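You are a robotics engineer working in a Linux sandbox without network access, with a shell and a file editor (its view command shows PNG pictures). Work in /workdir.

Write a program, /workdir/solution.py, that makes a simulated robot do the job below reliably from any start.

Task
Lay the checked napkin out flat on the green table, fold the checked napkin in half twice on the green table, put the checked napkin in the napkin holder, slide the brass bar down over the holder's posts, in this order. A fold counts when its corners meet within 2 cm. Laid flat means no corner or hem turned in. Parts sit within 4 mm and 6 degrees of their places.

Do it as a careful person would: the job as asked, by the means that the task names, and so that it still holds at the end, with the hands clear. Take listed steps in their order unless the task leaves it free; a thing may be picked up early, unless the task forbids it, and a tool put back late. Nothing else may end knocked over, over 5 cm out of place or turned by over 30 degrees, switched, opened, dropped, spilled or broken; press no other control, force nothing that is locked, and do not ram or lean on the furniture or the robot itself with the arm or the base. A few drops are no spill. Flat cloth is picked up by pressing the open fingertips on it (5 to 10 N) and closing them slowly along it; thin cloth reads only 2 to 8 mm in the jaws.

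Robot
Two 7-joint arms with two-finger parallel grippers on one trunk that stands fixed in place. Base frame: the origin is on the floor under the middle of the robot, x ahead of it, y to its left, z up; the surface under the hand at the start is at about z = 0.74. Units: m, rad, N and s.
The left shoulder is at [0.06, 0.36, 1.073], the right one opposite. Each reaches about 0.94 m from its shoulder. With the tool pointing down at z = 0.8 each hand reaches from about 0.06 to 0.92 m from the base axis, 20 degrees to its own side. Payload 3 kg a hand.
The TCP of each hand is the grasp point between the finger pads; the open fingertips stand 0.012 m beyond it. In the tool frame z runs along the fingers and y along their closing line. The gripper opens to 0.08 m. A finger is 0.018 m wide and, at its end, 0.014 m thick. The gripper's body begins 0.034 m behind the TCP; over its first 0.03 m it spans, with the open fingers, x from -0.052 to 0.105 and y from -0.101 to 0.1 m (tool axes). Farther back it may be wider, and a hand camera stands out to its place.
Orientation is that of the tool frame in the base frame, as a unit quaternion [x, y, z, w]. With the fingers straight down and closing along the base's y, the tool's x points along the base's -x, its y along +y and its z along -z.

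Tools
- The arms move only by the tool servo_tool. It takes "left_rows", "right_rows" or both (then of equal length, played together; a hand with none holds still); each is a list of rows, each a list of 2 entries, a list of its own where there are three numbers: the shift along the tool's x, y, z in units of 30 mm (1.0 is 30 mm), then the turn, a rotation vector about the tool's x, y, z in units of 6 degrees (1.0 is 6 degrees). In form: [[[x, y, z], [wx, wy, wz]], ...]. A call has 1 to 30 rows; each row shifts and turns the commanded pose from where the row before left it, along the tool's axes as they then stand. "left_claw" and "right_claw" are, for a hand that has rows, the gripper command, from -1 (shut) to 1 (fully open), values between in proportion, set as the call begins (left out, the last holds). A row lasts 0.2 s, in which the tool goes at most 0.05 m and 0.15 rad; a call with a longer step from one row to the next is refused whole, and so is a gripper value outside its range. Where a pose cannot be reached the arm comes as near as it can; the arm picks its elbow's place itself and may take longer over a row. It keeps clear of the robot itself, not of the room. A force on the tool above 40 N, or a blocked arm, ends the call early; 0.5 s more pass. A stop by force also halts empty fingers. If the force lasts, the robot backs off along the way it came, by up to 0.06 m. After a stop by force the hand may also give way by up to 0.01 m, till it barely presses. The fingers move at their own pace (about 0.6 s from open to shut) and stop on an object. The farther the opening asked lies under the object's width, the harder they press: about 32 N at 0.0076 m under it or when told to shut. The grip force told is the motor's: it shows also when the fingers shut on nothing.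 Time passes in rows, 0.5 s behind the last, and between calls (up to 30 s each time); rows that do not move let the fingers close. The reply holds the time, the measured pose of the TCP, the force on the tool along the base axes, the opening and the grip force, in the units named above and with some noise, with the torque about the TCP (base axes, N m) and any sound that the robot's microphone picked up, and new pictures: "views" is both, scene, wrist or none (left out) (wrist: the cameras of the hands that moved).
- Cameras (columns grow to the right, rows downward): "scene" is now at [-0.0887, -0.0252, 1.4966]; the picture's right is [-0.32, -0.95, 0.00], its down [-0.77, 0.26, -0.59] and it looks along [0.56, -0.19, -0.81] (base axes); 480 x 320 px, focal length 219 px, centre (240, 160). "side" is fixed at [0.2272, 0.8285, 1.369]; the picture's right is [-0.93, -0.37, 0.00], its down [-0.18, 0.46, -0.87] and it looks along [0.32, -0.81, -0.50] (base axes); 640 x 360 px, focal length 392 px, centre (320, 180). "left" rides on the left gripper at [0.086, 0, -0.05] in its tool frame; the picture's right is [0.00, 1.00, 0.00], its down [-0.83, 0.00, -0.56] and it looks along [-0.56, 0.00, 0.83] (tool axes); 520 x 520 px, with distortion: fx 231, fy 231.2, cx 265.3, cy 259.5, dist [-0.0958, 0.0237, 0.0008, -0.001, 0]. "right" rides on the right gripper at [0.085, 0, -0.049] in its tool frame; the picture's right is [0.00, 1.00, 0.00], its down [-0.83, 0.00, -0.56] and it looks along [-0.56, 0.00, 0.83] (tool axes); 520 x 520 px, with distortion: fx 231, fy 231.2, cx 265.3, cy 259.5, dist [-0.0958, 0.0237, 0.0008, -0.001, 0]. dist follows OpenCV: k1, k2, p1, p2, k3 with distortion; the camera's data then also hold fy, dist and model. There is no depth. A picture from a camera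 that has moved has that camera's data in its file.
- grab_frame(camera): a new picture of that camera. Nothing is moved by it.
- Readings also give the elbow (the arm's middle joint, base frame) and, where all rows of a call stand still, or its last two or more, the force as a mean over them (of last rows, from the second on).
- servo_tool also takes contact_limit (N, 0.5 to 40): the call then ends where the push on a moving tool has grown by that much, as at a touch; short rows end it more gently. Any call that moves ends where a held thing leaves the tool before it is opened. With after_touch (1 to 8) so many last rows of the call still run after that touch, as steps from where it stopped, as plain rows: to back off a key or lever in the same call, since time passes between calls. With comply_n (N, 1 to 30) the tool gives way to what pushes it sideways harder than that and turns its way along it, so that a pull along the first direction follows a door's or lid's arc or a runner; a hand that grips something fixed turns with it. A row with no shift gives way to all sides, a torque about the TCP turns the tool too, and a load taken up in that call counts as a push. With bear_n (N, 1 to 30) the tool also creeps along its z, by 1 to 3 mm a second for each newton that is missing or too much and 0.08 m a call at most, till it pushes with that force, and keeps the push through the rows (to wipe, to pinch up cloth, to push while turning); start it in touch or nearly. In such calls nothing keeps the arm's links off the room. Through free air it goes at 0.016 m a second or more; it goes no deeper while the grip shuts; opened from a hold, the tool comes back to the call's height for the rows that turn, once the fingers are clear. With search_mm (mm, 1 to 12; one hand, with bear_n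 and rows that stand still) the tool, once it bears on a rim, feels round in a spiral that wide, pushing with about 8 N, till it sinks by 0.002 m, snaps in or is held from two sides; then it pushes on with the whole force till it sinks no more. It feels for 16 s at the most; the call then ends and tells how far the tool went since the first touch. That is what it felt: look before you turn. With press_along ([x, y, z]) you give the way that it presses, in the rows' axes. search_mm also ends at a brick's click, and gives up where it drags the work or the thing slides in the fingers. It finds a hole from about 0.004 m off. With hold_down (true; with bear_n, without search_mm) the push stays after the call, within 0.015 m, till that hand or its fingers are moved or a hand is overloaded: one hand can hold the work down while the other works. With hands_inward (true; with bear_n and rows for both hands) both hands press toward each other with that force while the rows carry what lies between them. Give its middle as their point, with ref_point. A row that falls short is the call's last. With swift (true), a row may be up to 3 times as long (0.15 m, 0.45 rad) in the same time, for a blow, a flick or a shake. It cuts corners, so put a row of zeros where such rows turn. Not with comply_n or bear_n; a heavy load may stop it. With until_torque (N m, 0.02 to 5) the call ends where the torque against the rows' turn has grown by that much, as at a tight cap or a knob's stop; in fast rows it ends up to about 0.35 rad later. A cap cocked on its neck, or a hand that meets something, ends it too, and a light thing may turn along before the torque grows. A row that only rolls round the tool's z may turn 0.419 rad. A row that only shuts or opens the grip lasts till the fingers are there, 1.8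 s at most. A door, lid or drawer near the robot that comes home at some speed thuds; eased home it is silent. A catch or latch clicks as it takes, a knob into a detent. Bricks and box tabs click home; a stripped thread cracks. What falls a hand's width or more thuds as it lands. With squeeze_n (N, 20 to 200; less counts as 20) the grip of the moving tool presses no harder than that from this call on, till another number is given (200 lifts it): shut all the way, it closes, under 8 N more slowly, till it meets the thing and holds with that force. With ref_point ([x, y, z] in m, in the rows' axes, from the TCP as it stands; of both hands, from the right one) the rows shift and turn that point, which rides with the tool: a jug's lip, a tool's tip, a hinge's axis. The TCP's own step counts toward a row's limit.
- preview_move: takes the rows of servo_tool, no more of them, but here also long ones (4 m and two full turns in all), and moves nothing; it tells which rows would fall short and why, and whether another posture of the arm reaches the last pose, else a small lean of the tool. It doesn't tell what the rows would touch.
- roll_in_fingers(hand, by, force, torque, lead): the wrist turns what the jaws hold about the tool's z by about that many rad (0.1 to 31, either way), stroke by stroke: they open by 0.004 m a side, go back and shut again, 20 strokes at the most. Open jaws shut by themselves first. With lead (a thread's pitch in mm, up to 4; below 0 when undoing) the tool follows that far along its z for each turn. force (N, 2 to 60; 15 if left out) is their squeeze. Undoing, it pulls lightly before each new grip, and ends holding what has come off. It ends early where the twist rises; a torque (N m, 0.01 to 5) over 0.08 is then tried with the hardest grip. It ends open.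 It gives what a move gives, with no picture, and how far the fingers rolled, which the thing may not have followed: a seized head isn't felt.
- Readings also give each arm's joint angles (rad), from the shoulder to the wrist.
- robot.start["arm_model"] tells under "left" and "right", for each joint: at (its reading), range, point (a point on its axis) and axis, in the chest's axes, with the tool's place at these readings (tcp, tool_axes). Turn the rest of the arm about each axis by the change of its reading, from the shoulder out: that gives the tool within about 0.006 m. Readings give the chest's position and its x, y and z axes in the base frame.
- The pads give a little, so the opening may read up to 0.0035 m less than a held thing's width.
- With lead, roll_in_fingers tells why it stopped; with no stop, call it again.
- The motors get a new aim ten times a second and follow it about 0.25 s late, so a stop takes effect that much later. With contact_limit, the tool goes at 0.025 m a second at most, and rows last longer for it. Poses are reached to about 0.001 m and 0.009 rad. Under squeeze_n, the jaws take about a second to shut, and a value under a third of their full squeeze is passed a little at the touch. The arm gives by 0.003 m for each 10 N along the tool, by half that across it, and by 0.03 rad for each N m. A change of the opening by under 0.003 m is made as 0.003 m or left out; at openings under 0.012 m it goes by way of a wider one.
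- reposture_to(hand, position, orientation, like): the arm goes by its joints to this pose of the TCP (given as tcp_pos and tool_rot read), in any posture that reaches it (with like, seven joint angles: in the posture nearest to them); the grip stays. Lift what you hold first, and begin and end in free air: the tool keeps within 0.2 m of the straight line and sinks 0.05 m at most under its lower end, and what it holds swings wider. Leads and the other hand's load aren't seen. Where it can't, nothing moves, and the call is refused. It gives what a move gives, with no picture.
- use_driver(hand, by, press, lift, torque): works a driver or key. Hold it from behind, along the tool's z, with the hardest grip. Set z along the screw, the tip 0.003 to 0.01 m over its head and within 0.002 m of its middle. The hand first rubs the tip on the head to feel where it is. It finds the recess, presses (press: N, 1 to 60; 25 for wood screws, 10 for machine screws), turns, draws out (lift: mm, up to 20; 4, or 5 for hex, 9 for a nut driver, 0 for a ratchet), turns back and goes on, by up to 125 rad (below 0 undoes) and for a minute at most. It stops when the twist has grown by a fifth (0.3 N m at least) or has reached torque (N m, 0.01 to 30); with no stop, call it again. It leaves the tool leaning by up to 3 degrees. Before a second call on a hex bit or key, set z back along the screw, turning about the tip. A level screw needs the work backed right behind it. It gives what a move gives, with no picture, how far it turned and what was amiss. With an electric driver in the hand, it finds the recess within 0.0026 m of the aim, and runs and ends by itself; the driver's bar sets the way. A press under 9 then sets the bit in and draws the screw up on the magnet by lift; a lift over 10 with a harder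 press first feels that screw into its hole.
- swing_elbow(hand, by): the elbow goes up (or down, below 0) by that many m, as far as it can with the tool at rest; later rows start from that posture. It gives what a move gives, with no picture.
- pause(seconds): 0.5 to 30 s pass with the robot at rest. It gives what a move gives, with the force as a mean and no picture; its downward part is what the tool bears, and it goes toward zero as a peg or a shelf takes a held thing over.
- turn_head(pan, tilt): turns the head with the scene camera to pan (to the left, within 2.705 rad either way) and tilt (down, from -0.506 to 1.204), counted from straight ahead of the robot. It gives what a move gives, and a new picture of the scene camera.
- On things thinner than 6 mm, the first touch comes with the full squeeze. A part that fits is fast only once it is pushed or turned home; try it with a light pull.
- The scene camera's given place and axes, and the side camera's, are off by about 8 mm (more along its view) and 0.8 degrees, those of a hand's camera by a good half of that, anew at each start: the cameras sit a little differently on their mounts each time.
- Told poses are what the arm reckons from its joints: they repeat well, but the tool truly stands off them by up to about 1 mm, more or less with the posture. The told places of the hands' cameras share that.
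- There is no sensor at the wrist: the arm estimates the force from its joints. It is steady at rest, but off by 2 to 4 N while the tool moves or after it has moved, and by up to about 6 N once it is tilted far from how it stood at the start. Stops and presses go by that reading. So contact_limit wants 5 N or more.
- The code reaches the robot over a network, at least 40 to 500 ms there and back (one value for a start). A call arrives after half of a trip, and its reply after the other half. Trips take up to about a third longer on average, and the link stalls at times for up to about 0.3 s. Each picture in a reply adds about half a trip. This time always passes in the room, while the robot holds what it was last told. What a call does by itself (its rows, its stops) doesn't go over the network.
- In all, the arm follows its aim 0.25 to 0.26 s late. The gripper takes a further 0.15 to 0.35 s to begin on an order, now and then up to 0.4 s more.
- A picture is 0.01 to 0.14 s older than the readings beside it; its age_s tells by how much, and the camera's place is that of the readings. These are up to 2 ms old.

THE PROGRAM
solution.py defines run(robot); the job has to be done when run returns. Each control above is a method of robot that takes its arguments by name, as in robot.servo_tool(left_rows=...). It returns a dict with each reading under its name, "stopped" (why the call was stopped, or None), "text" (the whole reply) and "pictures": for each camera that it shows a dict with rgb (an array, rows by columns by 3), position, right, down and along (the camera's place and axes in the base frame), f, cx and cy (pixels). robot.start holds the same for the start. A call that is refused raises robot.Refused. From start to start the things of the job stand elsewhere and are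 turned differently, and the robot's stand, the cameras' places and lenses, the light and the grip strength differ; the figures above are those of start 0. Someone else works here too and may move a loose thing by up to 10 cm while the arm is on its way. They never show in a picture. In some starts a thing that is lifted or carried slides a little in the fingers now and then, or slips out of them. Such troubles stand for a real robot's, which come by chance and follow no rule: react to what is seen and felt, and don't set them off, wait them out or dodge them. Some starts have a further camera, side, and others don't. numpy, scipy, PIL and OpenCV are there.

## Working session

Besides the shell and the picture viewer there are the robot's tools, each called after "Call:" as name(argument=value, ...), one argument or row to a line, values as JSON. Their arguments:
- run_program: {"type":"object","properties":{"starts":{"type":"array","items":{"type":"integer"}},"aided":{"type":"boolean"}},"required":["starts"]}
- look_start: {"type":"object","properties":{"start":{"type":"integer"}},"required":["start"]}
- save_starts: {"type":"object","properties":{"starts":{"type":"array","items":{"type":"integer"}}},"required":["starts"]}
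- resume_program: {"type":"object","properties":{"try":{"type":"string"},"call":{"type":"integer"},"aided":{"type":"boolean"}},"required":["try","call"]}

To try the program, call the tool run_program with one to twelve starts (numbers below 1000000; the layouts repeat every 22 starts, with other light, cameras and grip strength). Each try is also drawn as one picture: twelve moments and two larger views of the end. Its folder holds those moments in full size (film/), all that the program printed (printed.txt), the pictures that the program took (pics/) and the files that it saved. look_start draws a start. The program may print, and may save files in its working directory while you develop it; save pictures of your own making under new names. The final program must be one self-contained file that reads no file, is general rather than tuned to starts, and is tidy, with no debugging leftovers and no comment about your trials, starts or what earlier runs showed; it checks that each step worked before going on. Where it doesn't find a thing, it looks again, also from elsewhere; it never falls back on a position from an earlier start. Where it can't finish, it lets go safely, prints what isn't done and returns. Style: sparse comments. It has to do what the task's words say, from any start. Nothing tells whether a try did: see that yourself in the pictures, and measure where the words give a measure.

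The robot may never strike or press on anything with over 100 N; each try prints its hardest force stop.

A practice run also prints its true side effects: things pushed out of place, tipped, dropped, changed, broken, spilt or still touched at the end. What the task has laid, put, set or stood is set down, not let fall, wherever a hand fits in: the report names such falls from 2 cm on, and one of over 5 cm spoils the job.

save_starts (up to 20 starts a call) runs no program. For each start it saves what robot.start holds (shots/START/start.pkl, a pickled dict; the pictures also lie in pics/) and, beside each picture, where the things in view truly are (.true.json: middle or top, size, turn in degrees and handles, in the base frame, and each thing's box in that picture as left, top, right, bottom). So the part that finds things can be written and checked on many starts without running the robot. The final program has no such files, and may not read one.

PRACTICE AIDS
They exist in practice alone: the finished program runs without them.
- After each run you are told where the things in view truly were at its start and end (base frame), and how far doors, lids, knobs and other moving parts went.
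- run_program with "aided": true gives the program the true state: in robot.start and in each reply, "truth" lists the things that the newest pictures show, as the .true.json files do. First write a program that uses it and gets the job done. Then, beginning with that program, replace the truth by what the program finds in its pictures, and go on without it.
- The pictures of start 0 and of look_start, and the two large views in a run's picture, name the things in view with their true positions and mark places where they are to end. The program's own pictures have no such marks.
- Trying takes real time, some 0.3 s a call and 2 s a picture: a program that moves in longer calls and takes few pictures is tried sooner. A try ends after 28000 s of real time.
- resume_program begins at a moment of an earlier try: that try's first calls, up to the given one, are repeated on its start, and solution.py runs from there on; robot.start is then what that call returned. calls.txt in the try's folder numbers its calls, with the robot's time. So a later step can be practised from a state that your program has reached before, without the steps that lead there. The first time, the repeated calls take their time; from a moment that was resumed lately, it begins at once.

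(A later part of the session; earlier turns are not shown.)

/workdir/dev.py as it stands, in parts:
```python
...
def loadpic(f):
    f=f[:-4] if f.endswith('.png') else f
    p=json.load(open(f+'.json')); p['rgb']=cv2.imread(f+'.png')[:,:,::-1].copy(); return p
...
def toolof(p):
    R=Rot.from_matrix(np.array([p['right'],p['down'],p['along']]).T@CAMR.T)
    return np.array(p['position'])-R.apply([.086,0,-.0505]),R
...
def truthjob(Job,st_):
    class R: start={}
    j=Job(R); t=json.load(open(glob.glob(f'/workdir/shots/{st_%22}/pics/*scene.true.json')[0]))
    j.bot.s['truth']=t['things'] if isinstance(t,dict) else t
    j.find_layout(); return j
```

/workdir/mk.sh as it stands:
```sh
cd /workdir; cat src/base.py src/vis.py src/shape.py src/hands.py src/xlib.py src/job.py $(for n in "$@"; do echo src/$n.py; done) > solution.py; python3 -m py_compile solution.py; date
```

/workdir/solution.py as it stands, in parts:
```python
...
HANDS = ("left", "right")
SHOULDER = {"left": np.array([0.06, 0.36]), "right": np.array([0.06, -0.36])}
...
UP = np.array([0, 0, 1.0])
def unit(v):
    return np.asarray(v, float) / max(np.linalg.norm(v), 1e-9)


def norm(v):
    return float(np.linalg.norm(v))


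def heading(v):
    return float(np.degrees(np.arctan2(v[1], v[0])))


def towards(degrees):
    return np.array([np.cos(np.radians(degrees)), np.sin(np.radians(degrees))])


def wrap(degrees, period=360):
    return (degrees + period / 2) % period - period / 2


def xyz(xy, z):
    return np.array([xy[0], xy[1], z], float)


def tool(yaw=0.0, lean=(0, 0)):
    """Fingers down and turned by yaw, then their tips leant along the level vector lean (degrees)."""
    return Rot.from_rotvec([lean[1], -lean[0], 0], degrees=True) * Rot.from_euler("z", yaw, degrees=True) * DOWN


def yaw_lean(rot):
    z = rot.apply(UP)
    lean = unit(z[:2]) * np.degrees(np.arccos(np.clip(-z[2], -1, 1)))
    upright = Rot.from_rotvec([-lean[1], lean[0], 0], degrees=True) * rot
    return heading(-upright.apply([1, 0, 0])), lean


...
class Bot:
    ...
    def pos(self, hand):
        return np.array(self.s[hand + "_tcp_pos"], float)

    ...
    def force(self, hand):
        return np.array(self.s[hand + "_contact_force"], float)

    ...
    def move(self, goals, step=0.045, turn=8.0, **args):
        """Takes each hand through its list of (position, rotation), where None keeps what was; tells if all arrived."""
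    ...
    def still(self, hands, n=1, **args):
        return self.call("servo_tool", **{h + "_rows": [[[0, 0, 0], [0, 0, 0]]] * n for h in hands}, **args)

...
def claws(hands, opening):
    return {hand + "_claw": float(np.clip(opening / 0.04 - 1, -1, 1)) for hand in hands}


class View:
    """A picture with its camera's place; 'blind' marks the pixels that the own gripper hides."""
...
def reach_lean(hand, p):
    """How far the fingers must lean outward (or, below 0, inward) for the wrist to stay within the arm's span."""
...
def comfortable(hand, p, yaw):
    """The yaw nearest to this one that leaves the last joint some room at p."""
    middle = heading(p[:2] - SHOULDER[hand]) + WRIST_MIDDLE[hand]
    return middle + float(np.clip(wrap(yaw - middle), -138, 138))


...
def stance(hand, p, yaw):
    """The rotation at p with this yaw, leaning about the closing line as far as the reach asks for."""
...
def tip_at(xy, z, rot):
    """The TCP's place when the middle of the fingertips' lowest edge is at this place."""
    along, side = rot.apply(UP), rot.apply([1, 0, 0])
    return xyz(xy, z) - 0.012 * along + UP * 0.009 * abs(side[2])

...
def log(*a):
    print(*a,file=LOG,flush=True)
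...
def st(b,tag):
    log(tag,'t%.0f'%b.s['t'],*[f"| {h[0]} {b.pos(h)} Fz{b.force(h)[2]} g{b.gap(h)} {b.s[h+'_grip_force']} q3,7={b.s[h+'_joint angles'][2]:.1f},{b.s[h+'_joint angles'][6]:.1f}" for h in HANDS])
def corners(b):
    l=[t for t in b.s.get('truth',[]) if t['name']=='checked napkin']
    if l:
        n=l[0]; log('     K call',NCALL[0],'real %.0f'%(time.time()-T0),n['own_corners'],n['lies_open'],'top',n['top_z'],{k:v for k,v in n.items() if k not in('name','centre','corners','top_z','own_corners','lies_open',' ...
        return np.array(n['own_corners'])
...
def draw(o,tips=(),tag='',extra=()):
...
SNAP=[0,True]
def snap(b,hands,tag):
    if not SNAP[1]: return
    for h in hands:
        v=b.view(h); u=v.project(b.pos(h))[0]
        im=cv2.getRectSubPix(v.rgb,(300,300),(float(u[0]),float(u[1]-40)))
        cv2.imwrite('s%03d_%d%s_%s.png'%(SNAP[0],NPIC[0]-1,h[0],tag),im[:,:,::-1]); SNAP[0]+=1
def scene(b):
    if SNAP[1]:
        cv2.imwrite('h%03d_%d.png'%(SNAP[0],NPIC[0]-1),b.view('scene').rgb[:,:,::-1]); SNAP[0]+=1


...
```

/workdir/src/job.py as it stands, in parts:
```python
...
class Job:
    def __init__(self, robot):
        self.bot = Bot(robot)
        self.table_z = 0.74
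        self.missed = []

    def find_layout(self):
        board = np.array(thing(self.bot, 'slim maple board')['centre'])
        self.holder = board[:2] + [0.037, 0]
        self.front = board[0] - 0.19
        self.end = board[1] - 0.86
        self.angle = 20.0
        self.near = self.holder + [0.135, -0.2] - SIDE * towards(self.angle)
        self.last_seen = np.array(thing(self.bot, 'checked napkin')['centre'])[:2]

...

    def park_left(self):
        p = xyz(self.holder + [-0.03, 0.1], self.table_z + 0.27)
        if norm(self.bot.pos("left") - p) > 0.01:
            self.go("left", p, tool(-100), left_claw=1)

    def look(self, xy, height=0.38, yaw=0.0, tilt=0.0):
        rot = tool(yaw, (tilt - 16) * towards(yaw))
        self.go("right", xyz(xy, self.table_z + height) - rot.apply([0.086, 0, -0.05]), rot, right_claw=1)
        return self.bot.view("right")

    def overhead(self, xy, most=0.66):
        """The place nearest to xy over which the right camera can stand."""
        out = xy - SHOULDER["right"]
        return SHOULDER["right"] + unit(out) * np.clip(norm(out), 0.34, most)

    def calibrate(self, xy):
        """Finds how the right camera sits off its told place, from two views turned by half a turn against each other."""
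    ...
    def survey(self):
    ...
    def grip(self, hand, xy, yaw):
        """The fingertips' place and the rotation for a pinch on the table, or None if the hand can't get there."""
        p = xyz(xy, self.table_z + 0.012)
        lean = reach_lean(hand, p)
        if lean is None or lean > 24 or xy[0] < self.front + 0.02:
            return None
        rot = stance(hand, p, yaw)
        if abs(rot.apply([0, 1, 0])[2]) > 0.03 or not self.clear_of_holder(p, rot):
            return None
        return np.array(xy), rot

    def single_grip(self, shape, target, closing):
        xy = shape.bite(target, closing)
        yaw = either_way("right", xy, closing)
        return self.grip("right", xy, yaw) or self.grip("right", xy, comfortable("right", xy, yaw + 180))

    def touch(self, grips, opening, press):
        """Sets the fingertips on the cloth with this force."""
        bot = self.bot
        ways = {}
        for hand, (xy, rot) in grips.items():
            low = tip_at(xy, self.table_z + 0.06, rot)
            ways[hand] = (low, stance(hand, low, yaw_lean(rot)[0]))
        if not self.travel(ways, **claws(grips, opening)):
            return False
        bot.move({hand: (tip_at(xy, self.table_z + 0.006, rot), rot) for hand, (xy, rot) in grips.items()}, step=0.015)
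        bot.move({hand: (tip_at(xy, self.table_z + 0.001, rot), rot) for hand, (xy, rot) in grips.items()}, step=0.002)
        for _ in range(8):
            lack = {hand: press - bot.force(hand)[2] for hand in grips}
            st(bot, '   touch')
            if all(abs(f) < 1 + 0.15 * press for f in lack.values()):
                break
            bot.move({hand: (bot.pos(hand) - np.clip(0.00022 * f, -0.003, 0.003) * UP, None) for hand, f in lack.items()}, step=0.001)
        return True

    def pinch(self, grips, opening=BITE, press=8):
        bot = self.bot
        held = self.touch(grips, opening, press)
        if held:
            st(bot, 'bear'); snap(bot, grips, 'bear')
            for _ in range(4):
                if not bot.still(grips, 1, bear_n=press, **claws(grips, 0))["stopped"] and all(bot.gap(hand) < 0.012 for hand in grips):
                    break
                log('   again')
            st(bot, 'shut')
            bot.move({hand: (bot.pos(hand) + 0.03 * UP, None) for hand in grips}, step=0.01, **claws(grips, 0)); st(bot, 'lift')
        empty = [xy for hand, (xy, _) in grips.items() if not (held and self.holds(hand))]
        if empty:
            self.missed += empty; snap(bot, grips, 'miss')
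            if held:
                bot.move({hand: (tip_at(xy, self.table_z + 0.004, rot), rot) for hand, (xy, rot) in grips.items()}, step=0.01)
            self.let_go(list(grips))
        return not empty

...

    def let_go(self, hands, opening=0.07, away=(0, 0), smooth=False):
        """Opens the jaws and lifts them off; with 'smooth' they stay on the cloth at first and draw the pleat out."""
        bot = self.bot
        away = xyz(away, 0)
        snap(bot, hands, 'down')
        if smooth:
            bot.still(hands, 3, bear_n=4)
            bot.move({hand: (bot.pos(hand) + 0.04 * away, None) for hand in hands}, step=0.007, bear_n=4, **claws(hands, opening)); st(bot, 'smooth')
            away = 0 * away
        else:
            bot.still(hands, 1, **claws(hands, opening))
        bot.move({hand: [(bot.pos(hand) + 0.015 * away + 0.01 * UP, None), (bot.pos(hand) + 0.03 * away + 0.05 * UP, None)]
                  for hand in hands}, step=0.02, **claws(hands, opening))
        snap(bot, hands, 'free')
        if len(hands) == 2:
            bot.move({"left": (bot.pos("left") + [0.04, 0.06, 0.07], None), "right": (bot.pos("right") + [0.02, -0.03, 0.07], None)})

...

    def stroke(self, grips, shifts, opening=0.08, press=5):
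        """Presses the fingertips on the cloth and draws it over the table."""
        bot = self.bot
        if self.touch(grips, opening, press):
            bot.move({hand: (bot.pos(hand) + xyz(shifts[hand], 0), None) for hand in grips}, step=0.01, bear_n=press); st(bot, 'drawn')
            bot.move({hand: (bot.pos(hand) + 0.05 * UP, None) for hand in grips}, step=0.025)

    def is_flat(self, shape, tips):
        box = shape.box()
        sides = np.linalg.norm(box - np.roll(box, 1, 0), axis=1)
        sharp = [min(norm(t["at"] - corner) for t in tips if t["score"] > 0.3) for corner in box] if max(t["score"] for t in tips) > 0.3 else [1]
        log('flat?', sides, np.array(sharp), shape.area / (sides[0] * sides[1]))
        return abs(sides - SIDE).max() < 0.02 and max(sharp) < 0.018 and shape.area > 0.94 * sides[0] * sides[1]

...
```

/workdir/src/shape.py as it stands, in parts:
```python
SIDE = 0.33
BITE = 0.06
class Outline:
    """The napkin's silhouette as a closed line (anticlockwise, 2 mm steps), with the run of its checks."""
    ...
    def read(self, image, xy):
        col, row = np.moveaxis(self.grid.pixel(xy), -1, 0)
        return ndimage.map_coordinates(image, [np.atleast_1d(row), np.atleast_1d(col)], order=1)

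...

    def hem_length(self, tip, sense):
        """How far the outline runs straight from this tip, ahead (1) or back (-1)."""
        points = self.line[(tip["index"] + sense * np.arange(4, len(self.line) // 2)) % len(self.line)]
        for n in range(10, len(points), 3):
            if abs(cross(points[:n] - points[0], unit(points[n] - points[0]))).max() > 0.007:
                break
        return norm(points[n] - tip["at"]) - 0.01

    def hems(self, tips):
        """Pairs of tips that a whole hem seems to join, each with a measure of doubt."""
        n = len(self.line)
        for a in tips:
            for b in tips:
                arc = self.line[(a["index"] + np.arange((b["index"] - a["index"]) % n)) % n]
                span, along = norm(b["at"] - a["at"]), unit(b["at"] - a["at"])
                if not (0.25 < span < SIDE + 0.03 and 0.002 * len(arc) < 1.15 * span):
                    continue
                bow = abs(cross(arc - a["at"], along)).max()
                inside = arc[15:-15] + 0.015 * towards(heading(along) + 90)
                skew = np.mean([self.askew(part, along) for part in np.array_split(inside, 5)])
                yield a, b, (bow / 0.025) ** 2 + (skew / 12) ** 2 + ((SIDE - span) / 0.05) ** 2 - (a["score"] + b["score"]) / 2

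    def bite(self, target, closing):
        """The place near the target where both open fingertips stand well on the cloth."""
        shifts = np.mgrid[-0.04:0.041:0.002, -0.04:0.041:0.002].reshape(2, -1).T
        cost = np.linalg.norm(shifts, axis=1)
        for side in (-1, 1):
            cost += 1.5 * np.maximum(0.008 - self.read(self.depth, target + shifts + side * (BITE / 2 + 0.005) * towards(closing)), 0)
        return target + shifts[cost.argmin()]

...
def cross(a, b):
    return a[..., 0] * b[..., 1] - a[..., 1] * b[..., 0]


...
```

```bash
cd /workdir && cp -r src src_011 && python3 - <<'EOF'
s=open('src/shape.py').read()
a=s.index("    def hem_length"); b=s.index("    def bite(")
s=s[:a]+'''    def hems(self, tips):
        """Pairs of tips with the cloth to the left of their chord, and the log odds that one whole hem joins them."""
        line, n, cells = self.line, len(self.line), self.grid.xy[self.mask]
        tangent = (np.roll(line, -6, 0) - np.roll(line, 6, 0)) @ [1, 1j]
        tangent /= np.abs(tangent) + 1e-9
        along_checks = (self.read(self.weave, line + 0.014 * np.c_[-tangent.imag, tangent.real]) / tangent ** 4).real
        bulk = [np.sum(np.linalg.norm(cells - tip["at"], axis=1) < 0.06) * self.grid.res ** 2 / (np.pi * 0.03 ** 2) for tip in tips]
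        for a, bulk_a in zip(tips, bulk):
            for b, bulk_b in zip(tips, bulk):
                arc = (a["index"] + np.arange((b["index"] - a["index"]) % n)) % n
                along = unit(b["at"] - a["at"])
                if 0.19 < norm(b["at"] - a["at"]) < 0.42 and np.mean(cross(cells - a["at"], along) > 0) < 0.35:
                    bulge = max(cross(line[arc] - a["at"], along).max(), 0)
                    yield a, b, (1.1 + 1.7 * (a["score"] + b["score"]) - 1.45 * (bulk_a + bulk_b) - 19 * bulge
                                 - 14 * abs(0.002 * len(arc) - SIDE) + 1.8 * along_checks[arc[8:-8]].mean())

'''+s[b:]
open('src/shape.py','w').write(s)

s=open('src/job.py').read()
s=s.replace('''        self.missed = []
''','''        self.missed = []
        self.released = []
''')
s=s.replace("self.near = self.holder + [0.135, -0.2] - SIDE * towards(self.angle)","self.near = np.array([self.holder[0] / 2 + 0.37, self.holder[1] - 0.19]) - SIDE * towards(self.angle)")
s=s.replace('''    def park_left(self):
        p = xyz(self.holder + [-0.03, 0.1], self.table_z + 0.27)
''','''    def park_left(self, aside=0.1):
        p = xyz(self.holder + [-0.03, aside], self.table_z + 0.27)
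''')
s=s.replace("lean > 24","lean > 27")
s=s.replace('''    def pinch(self, grips, opening=BITE, press=8):
        bot = self.bot
        held = self.touch(grips, opening, press)
        if held:
            st(bot, 'bear'); snap(bot, grips, 'bear')
''','''    def pinch(self, grips, opening=BITE, press=8, anchor=None):
        """With an anchor, a level direction, the finger on that side stays put while the other one comes to it."""
        bot = self.bot
        held = self.touch(grips, opening, press)
        if held:
            st(bot, 'bear'); snap(bot, grips, 'bear')
            for gap in np.arange(opening - 0.012, 0.005, -0.012) if anchor is not None else ():
                bot.move({hand: [(bot.pos(hand) + xyz(s * anchor, 0), None) for s in (0.002, 0.004, 0.006, 0.006)] for hand in grips},
                         bear_n=press, **claws(grips, gap))
''')
s=s.replace("            st(bot, '   touch')\n","")
a=s.index("    def let_go("); b=s.index("    def stroke(")
s=s[:a]+'''    def let_go(self, hands, opening=0.07, away=(0, 0)):
        bot = self.bot
        away = xyz(away, 0)
        snap(bot, hands, 'down')
        bot.still(hands, 1, **claws(hands, opening))
        bot.move({hand: [(bot.pos(hand) + 0.015 * away + 0.01 * UP, None), (bot.pos(hand) + 0.03 * away + 0.05 * UP, None)]
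                  for hand in hands}, step=0.02)
        snap(bot, hands, 'free')
        if len(hands) == 2:
            bot.move({"left": (bot.pos("left") + [0.04, 0.06, 0.07], None), "right": (bot.pos("right") + [0.02, -0.03, 0.07], None)})

    def doubt(self, xy):
        return sum(norm(xy - other) < 0.015 for other in self.missed)

    def trail(self, shape, tips):
        """Lifts the napkin by one tip and lays it down with its lowest corner trailing toward the left hand."""
        bot = self.bot
        options = []
        for tip in tips:
            grip = self.single_grip(shape, tip["at"] + 0.045 * tip["inward"], heading(tip["inward"]))
            if grip:
                cramped = max(0.45 - norm(grip[0] - SHOULDER["right"]), 0)
                options.append((tip["score"] + 3 * norm(tip["at"] - shape.centre) - 0.5 * self.doubt(grip[0]) - 3 * cramped, grip, tip))
        _, grip, tip = max(options, key=lambda option: option[0])
        draw(shape, tips, 'trail', [grip[0]])
        way = towards(-65)
        tail = self.holder + [-0.08, -0.225]
        if not self.pinch({"right": grip}):
            return
        rot = tool(25)
        bot.move({"right": [(bot.pos("right") + 0.2 * UP, None), (xyz(tail - 0.12 * way, self.table_z + 0.47), rot)]})
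        bot.move({"right": [(xyz(tail + s * way, self.table_z + z), rot)
                            for s, z in ((0.01, 0.37), (0.26, 0.09), (0.35, 0.03), (0.39, 0.017))]}, step=0.035); st(bot, 'trail')
        self.released = [(bot.pos("right")[:2], tip["score"])]
        self.let_go(["right"], away=way)
        self.last_seen = tail + 0.2 * way

    def pairs(self, shape, tips):
        """Ways to hold the napkin in two hands, the most promising first."""
        found = []
        for a, b, odds in shape.hems(tips):
            along = unit(b["at"] - a["at"])
            inward = towards(heading(along) + 90)
            neat = shape.area > 0.7 * SIDE ** 2 and abs(norm(b["at"] - a["at"]) - SIDE) < 0.04
            ends = [(tip["at"] + 0.024 * sense * along + (0.06 if neat else 0.04) * inward, tip["score"]) for tip, sense in ((a, 1), (b, -1))]
            ends, scores = zip(*sorted(ends, key=lambda end: -end[0] @ towards(self.angle + 80)))
            body = np.sign(cross(ends[1] - ends[0], inward))
            grips = self.double_grip(shape, ends, body)
            odds -= 1.5 * sum(self.doubt(grip[0]) for grip in grips.values() if grip)
            found.append(dict(odds=odds, neat=neat, ends=ends, scores=scores, body=body, grips=grips, ready=all(grips.values())))
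        return sorted(found, key=lambda pair: -pair["odds"] - 1.2 * pair["ready"])

    def double_grip(self, shape, ends, body, slack=(0, 15, -15, 30, -30)):
        """Grips at both ends that close across the line between them, with the cameras facing apart where they can."""
        chord = heading(ends[1] - ends[0])
        grips = dict.fromkeys(HANDS)
        if not -140 < chord < -15:
            return grips
        for hand, end, yaws in zip(HANDS, ends, ((chord, chord - 180), (chord + 180, chord))):
            if hand == "left" and body < 0:
                yaws = yaws[::-1]
            for yaw in (comfortable(hand, end, yaw + off) for off in slack for yaw in yaws):
                if not grips[hand] and abs(wrap(yaw - chord, 180)) < max(slack) + 5 and self.grip(hand, end, yaw):
                    grips[hand] = self.grip(hand, shape.bite(end, yaw + 90) if shape else end, yaw)
        return grips

    def carry(self, stations, **args):
        """Moves what both hands hold through stations: the left fingertips' place and height, and the heading to the right ones."""
        bot = self.bot
        chord = (bot.pos("right") + bot.rot("right").apply(0.012 * UP) - bot.pos("left") - bot.rot("left").apply(0.012 * UP))[:2]
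        ways = {hand: [] for hand in HANDS}
        for left, z, across in stations:
            for hand, xy in zip(HANDS, (left, left + norm(chord) * towards(across))):
                p = xyz(xy, self.table_z + z + 0.012)
                rot = stance(hand, p, comfortable(hand, p, yaw_lean(bot.rot(hand))[0] + across - heading(chord)))
                ways[hand].append((tip_at(xy, self.table_z + z, rot), rot))
        return bot.move(ways, **args)

    def raise_taut(self, height, most):
        """Lifts what both hands hold, clear of each other, and draws the right hand away until it is taut."""
        bot = self.bot
        left, chord = bot.pos("left")[:2], (bot.pos("right") - bot.pos("left"))[:2]
        clear = self.near + 0.2 * towards(self.angle)
        self.carry([(left + 0.3 * (clear - left), 0.4 * height, heading(chord)), (clear, height, self.angle - 90)]); st(bot, 'up')
        chord = (bot.pos("right") - bot.pos("left"))[:2]
        if most > norm(chord):
            bot.move({"right": (bot.pos("right") + xyz(unit(chord) * (most - norm(chord)), 0), None)}, step=0.01, contact_limit=6); st(bot, 'taut')
            log('   span %.3f -> %.3f' % (norm(chord), norm((bot.pos("right") - bot.pos("left"))[:2])), bot.force('left'), bot.force('right'))
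            bot.move({"right": (bot.pos("right") - xyz(0.01 * unit(chord), 0), None)})

    def spread(self, pair):
        """Hangs the napkin between both hands and lays it down again, trailing."""
        bot = self.bot
        if not self.pinch(pair["grips"]):
            return
        u, w, across = towards(self.angle), towards(self.angle - 90), self.angle - 90
        self.raise_taut(0.28 if pair["neat"] else 0.33, 0.32 if pair["neat"] else 0.41); scene(bot)
        if pair["neat"]:
            body = pair["body"] * u
            end = self.near + 0.024 * w + (0.06 if pair["body"] > 0 else SIDE - 0.06) * u
            self.carry([(end + 0.28 * body, 0.27, across)]); st(bot, 'hang')
            self.carry([(end + s * body, z, across) for s, z in ((0.23, 0.22), (0.09, 0.075), (0.03, 0.048), (0.04, 0.024), (0.07, 0.002))], step=0.02); st(bot, 'laid')
            snap(bot, HANDS, 'tent')
            bot.still(HANDS, 3, bear_n=6)
            bot.move({hand: (bot.pos(hand) - xyz(0.04 * body, 0), None) for hand in HANDS}, step=0.01, bear_n=6)
            bot.move({hand: (bot.pos(hand) - xyz(0.035 * body, 0), None) for hand in HANDS}, step=0.008, bear_n=6, **claws(HANDS, 0.066)); st(bot, 'smooth')
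            self.released = []
            self.let_go(HANDS, 0.066)
        else:
            end = self.near + 0.13 * u
            self.carry([(end + 0.3 * u, 0.33, across + 5)]); st(bot, 'hang')
            self.carry([(end + s * u, z, across + turn) for s, z, turn in ((0.24, 0.27, 2), (0.08, 0.07, -8), (0.03, 0.025, -12), (0, 0.005, -16))], step=0.03); st(bot, 'laid')
            self.released = [(bot.pos(hand)[:2], score) for hand, score in zip(HANDS, pair["scores"])]
            self.let_go(HANDS, away=-u)
        self.last_seen = self.near + SIDE / 2 * (u + w) + 0.04 * u

    def fetch(self, shape, pair):
        """Draws the napkin over the table by one end of the pair until both hands can reach the pair."""
        bot = self.bot
        for s in np.arange(0.04, 0.3, 0.02):
            for (xy, other), score in zip((pair["ends"], pair["ends"][::-1]), pair["scores"]):
                out, axle = heading(xy - shape.centre), xy + 1.33 * (shape.centre - xy)
                for turn in (0, -20, 20, -40, 40, -60, 60, -80, 80):
                    goal = xy + s * towards(out + turn)
                    follower = goal + norm(other - xy) * towards(heading(other - xy) + heading(goal - axle) - out)
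                    if not (goal[1] < self.holder[1] - 0.23 and goal[0] > self.front + 0.08 and -120 < heading(follower - goal) < -35
                            and reach_lean("left", xyz(goal + [0.015, -0.015], self.table_z + 0.012)) == 0
                            and all(self.double_grip(None, [goal, follower], pair["body"]).values())):
                        continue
                    grip = self.single_grip(shape, xy, heading(other - xy) + 90)
                    if not grip or self.doubt(grip[0]):
                        continue
                    if self.pinch({"right": grip}):
                        rot = tool(comfortable("right", goal, yaw_lean(grip[1])[0] + wrap(heading(goal - axle) - out)))
                        bot.move({"right": [(tip_at(goal, self.table_z + z, rot), rot) for z in (0.015, 0.004)]}, step=0.02)
                        self.released = [(goal, score)]
                        self.let_go(["right"], away=unit(goal - axle))
                        self.last_seen = shape.centre + goal - xy
                    return True
        return False

'''+s[b:]
a=s.index("    def is_flat(")
s=s[:a]+'''    def is_flat(self, shape):
        box = shape.box()
        sides = np.linalg.norm(box[:2] - box[1:3], axis=1)
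        blunt = -shape.read(shape.depth, box)
        log('flat?', sides, blunt, '%.3f' % (shape.area / sides.prod()))
        return abs(sides - SIDE).max() < 0.016 and blunt.max() < 0.018 and shape.area > 0.94 * sides.prod()

    def flatten(self, tries=14):
        stale = 0
        for attempt in range(tries + 1):
            shape = self.survey()
            tips = shape.tips()
            for xy, score in self.released:
                tip = min(tips, key=lambda tip: norm(tip["at"] - xy) - 0.3 * norm(tip["at"] - shape.centre))
                tip["score"] = max(tip["score"], 0.8 * score)
            log('SURVEY', attempt, 'area %.3f' % (shape.area / SIDE ** 2))
            if self.is_flat(shape) or attempt == tries:
                draw(shape, tips, 'end')
                return shape if shape.area > 0.85 * SIDE ** 2 else None
            SNAP[1] = shape.area > 0.7 * SIDE ** 2
            for pair in self.pairs(shape, tips)[:5]:
                log('pair', {k: v for k, v in pair.items() if k not in ('grips', 'scores')}, [bool(g) for g in pair['grips'].values()])
                if pair["odds"] < (-3.5, -2.5, -1.5, 0, 0.5)[min(stale, 4)] and not pair["neat"]:
                    continue
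                if pair["ready"]:
                    draw(shape, tips, ('neat' if pair['neat'] else 'spread') + '%.1f' % pair['odds'], [g[0] for g in pair['grips'].values()])
                    self.spread(pair)
                elif pair["odds"] < -0.5 or not self.fetch(shape, pair):
                    continue
                else:
                    draw(shape, tips, 'fetch%.1f' % pair['odds'], pair['ends'])
                stale += 1
                break
            else:
                self.trail(shape, tips)
                stale = 0

    def fold_once(self, shape):
        """Pinches the napkin up along its middle line, so that the halves hang together, and lays them down."""
        box = shape.box()
        middles = (box + np.roll(box, 1, 0)) / 2
        u, w, across = towards(self.angle), towards(self.angle - 90), self.angle - 90
        first = np.argmin(middles @ w)
        left, right = middles[first], middles[first - 2]
        along = unit(right - left)
        grips = self.double_grip(shape, [left + 0.025 * along, right - 0.025 * along], 1, slack=(0,))
        if not all(grips.values()) or not self.pinch(grips):
            return False
        self.raise_taut(0.18, 0)
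        end = self.near + 0.21 * u + 0.025 * w
        self.carry([(end + 0.21 * u, 0.17, across)]); st(self.bot, 'hang')
        self.carry([(end + s * u, z, across) for s, z in ((0.14, 0.09), (0.06, 0.03), (0.04, 0.015), (0, 0.004))], step=0.025)
        self.let_go(HANDS, opening=0.03, away=-u)
        self.last_seen = end + 0.06 * u + 0.14 * w
        return True

    def fold_again(self, shape):
        bot = self.bot
        box = shape.box()
        along = max(box[1] - box[0], box[2] - box[1], key=norm)
        xy, rot = self.grip("right", box.mean(0), wrap(heading(along) + 90 - 20, 180) + 20)
        if not self.pinch({"right": (xy, rot)}, press=18):
            return False
        end, rot = np.array([0.62, -0.42]), tool(90)
        bot.move({"right": [(xyz(xy, self.table_z + 0.2), None), (xyz(end + [0.2, 0], self.table_z + 0.19), rot)]}, step=0.025, turn=5); st(bot, 'hang'); scene(bot)
        bot.move({"right": [(xyz(end + [s, 0], self.table_z + 0.012 + z), rot)
                            for s, z in ((0.14, 0.09), (0.06, 0.03), (0.04, 0.015), (0, 0.005))]}, step=0.025); st(bot, 'laid')
        self.let_go(["right"], opening=0.03, away=(-1, 0))
        self.last_seen = end + [0.06, 0]
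        return True

    def stow(self, shape):
        """Takes the folded napkin by its last fold, which faces the robot, and lays it into the holder."""
        bot = self.bot
        self.park_left(0.4)
        box = shape.box()
        middles = (box + np.roll(box, 1, 0)) / 2
        fold = middles[middles[:, 0].argmin()]
        way = unit(box.mean(0) - fold)
        xy, rot = self.grip("right", fold + 0.022 * way, heading(way) + 90)
        if not self.pinch({"right": (xy, rot)}, press=12, anchor=way):
            return False
        snap(bot, ['right'], 'held')
        rot = tool(90)
        floor = self.table_z + 0.016 + 0.012
        bot.move({"right": [(xyz(xy, self.table_z + 0.29), None), (xyz(self.holder + [0.09, 0], self.table_z + 0.29), rot)]}, step=0.03); st(bot, 'hang'); scene(bot); snap(bot, ['right'], 'over')
        bot.move({"right": [(xyz(self.holder + [s, 0], floor + z), rot) for s, z in ((0.1, 0.15), (0.06, 0.105), (-0.02, 0.03), (-0.055, 0.01))]}, step=0.02); st(bot, 'laid')
        self.let_go(["right"], opening=0.025)
        return True
'''
open('src/job.py','w').write(s)
EOF
cat > src/e6.py <<'EOF'
def run(robot):
    j=Job(robot); j.find_layout(); j.park_left()
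    j.calibrate(j.overhead(j.last_seen,.58))
    sh=j.flatten(10); SNAP[1]=True
    if sh and j.fold_once(sh):
        sh=j.survey(); draw(sh,sh.tips(),'fold1')
        if j.fold_again(sh):
            sh=j.survey(); draw(sh,sh.tips(),'fold2')
            if j.stow(sh):
                v=j.look(j.holder,.3,yaw=0); corners(j.bot)
                draw(Outline(v,j.holder,.76),[],'in')
EOF
sh mk.sh e6; cat > t6.py <<'EOF'
from dev import *
import time
os.chdir('/tmp'); exec(open('/workdir/solution.py').read())
data=pickle.load(open('/workdir/surv.pkl','rb'))
last=None
for run,f,K,op in data:
    if not run.startswith('011'): continue
    j=truthjob(Job,int(run[9:])); p=loadpic(f); v=View(p,*toolof(p)); sh=Outline(v,v.p[:2],.742); tips=sh.tips()
    t=time.time(); P=j.pairs(sh,tips); j.is_flat(sh)
    if run!=last: print('\n'+run[9:],end=': '); last=run
    print(op[1:],*['%.1f%s%s'%(q['odds'],'R' if q['ready'] else '','N' if q['neat'] else '') for q in P[:2]],end=' | ')
print(time.time()-t)
EOF
python3 t6.py
```

```text
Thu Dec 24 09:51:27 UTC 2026

0: .22 -1.9 -3.0 | .34 -2.5 -2.5 | .34 -3.7 -3.7 | .32 -2.8 -2.8 | .33 -2.8R -3.2R | .44 1.0 0.7 | .57 0.4R 0.8 | 
14: .29 -2.8 -3.1 | .32 -1.5 -1.6 | .34 -0.8R -0.0 | .35 -0.1 -1.4R | .56 -3.6R -4.3R | .33 -1.1R -1.1R | .41 0.3R -1.2R | 
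16: .22 -3.9 -3.9 | .35 -2.1 -2.7 | .34 -2.0 -2.1 | .31 -1.8 -2.0 | .3 -2.6 -3.3 | .36 -3.2 -3.7 | .36 -1.8 -2.6 | 
18: .27 -2.0 -2.1 | .36 -3.1R -2.0 | .35 -1.1R -2.0R | .62 1.4R -0.4R | .87 2.2RN 1.5RN | .85 1.7RN -0.3RN | .84 1.8RN 0.4RN | 
2: .26 -3.9 -4.1 | .37 -1.0 -2.0 | .38 -1.9R -2.0 | .35 -1.3R -0.9 | .45 -3.0R -3.2R | .47 -1.8R -1.6 | .52 0.1 -1.4 | 
20: .23 -2.7 -4.0 | .42 -1.8R -2.5R | .42 -0.6R -0.9R | .54 1.5 -0.3 | .57 0.7 -0.2 | .86 2.2RN 1.6RN | .82 1.8RN -1.0RN | 
3: .29 -2.6 -2.9 | .34 -0.0R -1.2 | .36 -1.7R -1.0 | .41 -1.7 -2.0 | .38 -1.4R -2.4R | .48 0.0R -0.3R | .48 -0.0R -0.4R | 
5: .27 -1.8 -2.4 | .47 -3.2R -2.5 | .49 -1.3R -2.9R | .59 -0.5R -0.1 | .52 -0.0R -0.1 | .9 2.3RN 1.2RN | .37 0.3R -1.1R | 
7: .29 -0.4 -1.8 | .46 0.3R -0.8 | .33 -1.2R -1.7R | .35 -2.6R -2.9R | .37 -0.5 -0.8 | .41 -0.4R -1.2R | .49 1.5R -1.0 | 
9: .21 -4.1 -4.1 | .33 -1.9 -2.8 | .52 -2.3R -1.4 | .44 1.4R -2.0R | .45 -1.1R -1.8R | .31 -2.4 -2.8 | .3 -2.2 -2.7 | 0.016615867614746094
```

Call:
run_program(
  starts=[0,1,2,3,5,7,9,11,14,16,18,20],
  aided=true,
)

```text
start 0: the program ran to its end; ended at 316 s after 135 calls; force stops 2, the hardest at 40 N; side effects: none; picture: runs/016_start0/film.png
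truly, at the start (base frame, m): checked napkin middle [0.598, -0.769, 0.763], its own corners [[0.69, -0.733, 0.741], [0.639, -0.831, 0.746], [0.643, -0.822, 0.763], [0.462, -0.673, 0.743]], 22% lying open; green table top [0.646, -0.3, 0.74], turned -90.0 degrees; napkin holder top [0.492, -0.02, 0.756], turned -90.0 degrees; brass bar middle [0.327, -0.02, 0.757], turned -90.0 degrees; napkin holder middle [0.492, -0.02, 0.784], turned -90.0 degrees; slim maple board middle [0.455, -0.02, 0.745], turned -90.0 degrees
truly, at the end (base frame, m): checked napkin middle [0.478, -0.494, 0.746], its own corners [[0.496, -0.661, 0.742], [0.49, -0.486, 0.741], [0.426, -0.263, 0.742], [0.635, -0.493, 0.75]], 43% lying open; green table top [0.646, -0.3, 0.74], turned -90.0 degrees; napkin holder top [0.492, -0.02, 0.756], turned -90.0 degrees; brass bar middle [0.327, -0.02, 0.757], turned -90.0 degrees; napkin holder middle [0.492, -0.02, 0.784], turned -90.0 degrees; slim maple board middle [0.455, -0.02, 0.745], turned -90.0 degrees

start 1: the program ran to its end; ended at 393 s after 183 calls; force stops 0; side effects: none; picture: runs/016_start1/film.png
truly, at the start (base frame, m): checked napkin middle [0.519, -0.756, 0.76], its own corners [[0.61, -0.705, 0.741], [0.564, -0.824, 0.752], [0.56, -0.811, 0.757], [0.453, -0.69, 0.741]], 25% lying open; green table top [0.596, -0.35, 0.74], turned -90.0 degrees; napkin holder top [0.442, -0.07, 0.756], turned -90.0 degrees; brass bar middle [0.277, -0.07, 0.757], turned -90.0 degrees; napkin holder middle [0.442, -0.07, 0.784], turned -90.0 degrees; slim maple board middle [0.405, -0.07, 0.745], turned -90.0 degrees
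truly, at the end (base frame, m): checked napkin middle [0.539, -0.375, 0.752], its own corners [[0.637, -0.558, 0.752], [0.483, -0.368, 0.741], [0.417, -0.306, 0.75], [0.596, -0.352, 0.741]], 46% lying open; green table top [0.596, -0.35, 0.74], turned -90.0 degrees; napkin holder top [0.442, -0.07, 0.756], turned -90.0 degrees; brass bar middle [0.277, -0.07, 0.757], turned -90.0 degrees; napkin holder middle [0.442, -0.07, 0.784], turned -90.0 degrees; slim maple board middle [0.405, -0.07, 0.745], turned -90.0 degrees

start 2: the program ran to its end; ended at 397 s after 169 calls; force stops 0; side effects: none; picture: runs/016_start2/film.png
truly, at the start (base frame, m): checked napkin middle [0.547, -0.731, 0.76], its own corners [[0.65, -0.701, 0.741], [0.567, -0.777, 0.741], [0.573, -0.781, 0.778], [0.492, -0.62, 0.741]], 26% lying open; green table top [0.596, -0.3, 0.74], turned -90.0 degrees; napkin holder top [0.442, -0.02, 0.756], turned -90.0 degrees; brass bar middle [0.277, -0.02, 0.757], turned -90.0 degrees; napkin holder middle [0.442, -0.02, 0.784], turned -90.0 degrees; slim maple board middle [0.405, -0.02, 0.745], turned -90.0 degrees
truly, at the end (base frame, m): checked napkin middle [0.459, -0.463, 0.744], its own corners [[0.356, -0.621, 0.741], [0.317, -0.324, 0.741], [0.559, -0.272, 0.746], [0.605, -0.594, 0.747]], 74% lying open; green table top [0.596, -0.3, 0.74], turned -90.0 degrees; napkin holder top [0.442, -0.02, 0.756], turned -90.0 degrees; brass bar middle [0.277, -0.02, 0.757], turned -90.0 degrees; napkin holder middle [0.442, -0.02, 0.784], turned -90.0 degrees; slim maple board middle [0.405, -0.02, 0.745], turned -90.0 degrees

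start 3: the program ran to its end; ended at 431 s after 192 calls; force stops 1, the hardest at 40 N; side effects: none; picture: runs/016_start3/film.png
truly, at the start (base frame, m): checked napkin middle [0.598, -0.76, 0.76], its own corners [[0.698, -0.708, 0.741], [0.639, -0.82, 0.741], [0.624, -0.823, 0.756], [0.471, -0.656, 0.741]], 29% lying open; green table top [0.596, -0.3, 0.74], turned -90.0 degrees; napkin holder top [0.442, -0.02, 0.756], turned -90.0 degrees; brass bar middle [0.277, -0.02, 0.757], turned -90.0 degrees; napkin holder middle [0.442, -0.02, 0.784], turned -90.0 degrees; slim maple board middle [0.405, -0.02, 0.745], turned -90.0 degrees
truly, at the end (base frame, m): checked napkin middle [0.461, -0.406, 0.747], its own corners [[0.383, -0.262, 0.75], [0.488, -0.255, 0.741], [0.628, -0.509, 0.752], [0.364, -0.577, 0.741]], 57% lying open; green table top [0.596, -0.3, 0.74], turned -90.0 degrees; napkin holder top [0.442, -0.02, 0.756], turned -90.0 degrees; brass bar middle [0.277, -0.02, 0.757], turned -90.0 degrees; napkin holder middle [0.442, -0.02, 0.784], turned -90.0 degrees; slim maple board middle [0.405, -0.02, 0.745], turned -90.0 degrees

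start 5: the program ran to its end; ended at 377 s after 173 calls; force stops 0; side effects: none; picture: runs/016_start5/film.png
truly, at the start (base frame, m): checked napkin middle [0.522, -0.798, 0.762], its own corners [[0.618, -0.765, 0.741], [0.561, -0.866, 0.741], [0.542, -0.876, 0.783], [0.425, -0.684, 0.741]], 27% lying open; green table top [0.596, -0.35, 0.74], turned -90.0 degrees; napkin holder top [0.442, -0.07, 0.756], turned -90.0 degrees; brass bar middle [0.277, -0.07, 0.757], turned -90.0 degrees; napkin holder middle [0.442, -0.07, 0.784], turned -90.0 degrees; slim maple board middle [0.405, -0.07, 0.745], turned -90.0 degrees
truly, at the end (base frame, m): checked napkin middle [0.439, -0.535, 0.754], its own corners [[0.58, -0.659, 0.744], [0.514, -0.54, 0.741], [0.371, -0.352, 0.741], [0.371, -0.445, 0.756]], 39% lying open; green table top [0.596, -0.35, 0.74], turned -90.0 degrees; napkin holder top [0.442, -0.07, 0.756], turned -90.0 degrees; brass bar middle [0.277, -0.07, 0.757], turned -90.0 degrees; napkin holder middle [0.442, -0.07, 0.784], turned -90.0 degrees; slim maple board middle [0.405, -0.07, 0.745], turned -90.0 degrees

start 7: the program ran to its end; ended at 435 s after 229 calls; force stops 0; side effects: none; picture: runs/016_start7/film.png
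truly, at the start (base frame, m): checked napkin middle [0.591, -0.734, 0.761], its own corners [[0.691, -0.693, 0.741], [0.62, -0.771, 0.74], [0.615, -0.762, 0.786], [0.457, -0.628, 0.741]], 29% lying open; green table top [0.596, -0.3, 0.74], turned -90.0 degrees; napkin holder top [0.442, -0.02, 0.756], turned -90.0 degrees; brass bar middle [0.267, 0.074, 0.757], turned -103.0 degrees; napkin holder middle [0.442, -0.02, 0.784], turned -90.0 degrees; slim maple board middle [0.405, -0.02, 0.745], turned -90.0 degrees
truly, at the end (base frame, m): checked napkin middle [0.533, -0.409, 0.745], its own corners [[0.313, -0.358, 0.741], [0.512, -0.622, 0.741], [0.672, -0.491, 0.741], [0.581, -0.207, 0.742]], 78% lying open; green table top [0.596, -0.3, 0.74], turned -90.0 degrees; napkin holder top [0.442, -0.02, 0.756], turned -90.0 degrees; brass bar middle [0.267, 0.074, 0.757], turned -103.0 degrees; napkin holder middle [0.442, -0.02, 0.784], turned -90.0 degrees; slim maple board middle [0.405, -0.02, 0.745], turned -90.0 degrees

start 9: the program ran to its end; ended at 336 s after 147 calls; force stops 0; side effects: none; picture: runs/016_start9/film.png
truly, at the start (base frame, m): checked napkin middle [0.631, -0.789, 0.763], its own corners [[0.723, -0.776, 0.747], [0.648, -0.866, 0.741], [0.667, -0.858, 0.761], [0.587, -0.676, 0.741]], 21% lying open; green table top [0.596, -0.35, 0.74], turned -90.0 degrees; napkin holder top [0.442, -0.07, 0.756], turned -90.0 degrees; brass bar middle [0.277, -0.07, 0.757], turned -90.0 degrees; napkin holder middle [0.442, -0.07, 0.784], turned -90.0 degrees; slim maple board middle [0.405, -0.07, 0.745], turned -90.0 degrees
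truly, at the end (base frame, m): checked napkin middle [0.47, -0.472, 0.746], its own corners [[0.592, -0.304, 0.741], [0.393, -0.332, 0.741], [0.502, -0.609, 0.742], [0.589, -0.634, 0.741]], 60% lying open; green table top [0.596, -0.35, 0.74], turned -90.0 degrees; napkin holder top [0.442, -0.07, 0.756], turned -90.0 degrees; brass bar middle [0.277, -0.07, 0.757], turned -90.0 degrees; napkin holder middle [0.442, -0.07, 0.784], turned -90.0 degrees; slim maple board middle [0.405, -0.07, 0.745], turned -90.0 degrees

start 11: the program ran to its end; ended at 436 s after 191 calls; force stops 0; side effects: none; picture: runs/016_start11/film.png
truly, at the start (base frame, m): checked napkin middle [0.56, -0.775, 0.759], its own corners [[0.645, -0.724, 0.741], [0.623, -0.835, 0.761], [0.604, -0.877, 0.741], [0.488, -0.697, 0.741]], 27% lying open; green table top [0.596, -0.35, 0.74], turned -90.0 degrees; napkin holder top [0.442, -0.07, 0.756], turned -90.0 degrees; brass bar middle [0.277, -0.07, 0.757], turned -90.0 degrees; napkin holder middle [0.442, -0.07, 0.784], turned -90.0 degrees; slim maple board middle [0.405, -0.07, 0.745], turned -90.0 degrees
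truly, at the end (base frame, m): checked napkin middle [0.504, -0.458, 0.745], its own corners [[0.366, -0.287, 0.752], [0.601, -0.335, 0.741], [0.654, -0.62, 0.75], [0.421, -0.579, 0.742]], 71% lying open; green table top [0.596, -0.35, 0.74], turned -90.0 degrees; napkin holder top [0.442, -0.07, 0.756], turned -90.0 degrees; brass bar middle [0.277, -0.07, 0.757], turned -90.0 degrees; napkin holder middle [0.442, -0.07, 0.784], turned -90.0 degrees; slim maple board middle [0.405, -0.07, 0.745], turned -90.0 degrees

start 14: the program ran to its end; ended at 380 s after 165 calls; force stops 6, the hardest at 40 N; side effects: none; picture: runs/016_start14/film.png
truly, at the start (base frame, m): checked napkin middle [0.552, -0.694, 0.764], its own corners [[0.648, -0.698, 0.741], [0.555, -0.765, 0.742], [0.533, -0.778, 0.76], [0.522, -0.577, 0.741]], 29% lying open; green table top [0.646, -0.3, 0.74], turned -90.0 degrees; napkin holder top [0.492, -0.02, 0.756], turned -90.0 degrees; brass bar middle [0.322, 0.056, 0.757], turned -104.0 degrees; napkin holder middle [0.492, -0.02, 0.784], turned -90.0 degrees; slim maple board middle [0.455, -0.02, 0.745], turned -90.0 degrees
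truly, at the end (base frame, m): checked napkin middle [0.462, -0.358, 0.748], its own corners [[0.459, -0.557, 0.741], [0.572, -0.354, 0.761], [0.515, -0.196, 0.752], [0.49, -0.291, 0.742]], 39% lying open; green table top [0.646, -0.3, 0.74], turned -90.0 degrees; napkin holder top [0.492, -0.02, 0.756], turned -90.0 degrees; brass bar middle [0.322, 0.056, 0.757], turned -104.0 degrees; napkin holder middle [0.492, -0.02, 0.784], turned -90.0 degrees; slim maple board middle [0.455, -0.02, 0.745], turned -90.0 degrees

start 16: the program ran to its end; ended at 399 s after 182 calls; force stops 0; side effects: none; picture: runs/016_start16/film.png
truly, at the start (base frame, m): checked napkin middle [0.564, -0.756, 0.763], its own corners [[0.65, -0.679, 0.748], [0.62, -0.808, 0.742], [0.639, -0.786, 0.76], [0.477, -0.66, 0.741]], 22% lying open; green table top [0.596, -0.35, 0.74], turned -90.0 degrees; napkin holder top [0.442, -0.07, 0.756], turned -90.0 degrees; brass bar middle [0.276, 0.016, 0.757], turned -98.0 degrees; napkin holder middle [0.442, -0.07, 0.784], turned -90.0 degrees; slim maple board middle [0.405, -0.07, 0.745], turned -90.0 degrees
truly, at the end (base frame, m): checked napkin middle [0.462, -0.481, 0.747], its own corners [[0.378, -0.338, 0.741], [0.419, -0.628, 0.776], [0.579, -0.649, 0.749], [0.585, -0.322, 0.756]], 63% lying open; green table top [0.596, -0.35, 0.74], turned -90.0 degrees; napkin holder top [0.442, -0.07, 0.756], turned -90.0 degrees; brass bar middle [0.276, 0.016, 0.757], turned -98.0 degrees; napkin holder middle [0.442, -0.07, 0.784], turned -90.0 degrees; slim maple board middle [0.405, -0.07, 0.745], turned -90.0 degrees

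start 18: the program ran to its end; ended at 367 s after 153 calls; force stops 4, the hardest at 40 N; side effects: none; picture: runs/016_start18/film.png
truly, at the start (base frame, m): checked napkin middle [0.545, -0.715, 0.764], its own corners [[0.604, -0.633, 0.741], [0.605, -0.749, 0.742], [0.565, -0.757, 0.748], [0.413, -0.642, 0.741]], 27% lying open; green table top [0.596, -0.3, 0.74], turned -90.0 degrees; napkin holder top [0.442, -0.02, 0.756], turned -90.0 degrees; brass bar middle [0.277, -0.02, 0.757], turned -90.0 degrees; napkin holder middle [0.442, -0.02, 0.784], turned -90.0 degrees; slim maple board middle [0.405, -0.02, 0.745], turned -90.0 degrees
truly, at the end (base frame, m): checked napkin middle [0.474, -0.539, 0.753], its own corners [[0.416, -0.363, 0.741], [0.49, -0.554, 0.748], [0.589, -0.505, 0.747], [0.458, -0.522, 0.741]], 28% lying open; green table top [0.596, -0.3, 0.74], turned -90.0 degrees; napkin holder top [0.442, -0.02, 0.756], turned -90.0 degrees; brass bar middle [0.277, -0.02, 0.757], turned -90.0 degrees; napkin holder middle [0.442, -0.02, 0.784], turned -90.0 degrees; slim maple board middle [0.405, -0.02, 0.745], turned -90.0 degrees

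start 20: the program ran to its end; ended at 455 s after 179 calls; force stops 0; side effects: none; picture: runs/016_start20/film.png
truly, at the start (base frame, m): checked napkin middle [0.613, -0.717, 0.764], its own corners [[0.687, -0.67, 0.741], [0.647, -0.777, 0.741], [0.598, -0.821, 0.782], [0.528, -0.636, 0.741]], 23% lying open; green table top [0.646, -0.3, 0.74], turned -90.0 degrees; napkin holder top [0.492, -0.02, 0.756], turned -90.0 degrees; brass bar middle [0.327, -0.02, 0.757], turned -90.0 degrees; napkin holder middle [0.492, -0.02, 0.784], turned -90.0 degrees; slim maple board middle [0.455, -0.02, 0.745], turned -90.0 degrees
truly, at the end (base frame, m): checked napkin middle [0.455, -0.455, 0.744], its own corners [[0.335, -0.306, 0.741], [0.447, -0.599, 0.757], [0.63, -0.577, 0.741], [0.524, -0.264, 0.741]], 66% lying open; green table top [0.646, -0.3, 0.74], turned -90.0 degrees; napkin holder top [0.492, -0.02, 0.756], turned -90.0 degrees; brass bar middle [0.327, -0.02, 0.757], turned -90.0 degrees; napkin holder middle [0.492, -0.02, 0.784], turned -90.0 degrees; slim maple board middle [0.455, -0.02, 0.745], turned -90.0 degrees
```

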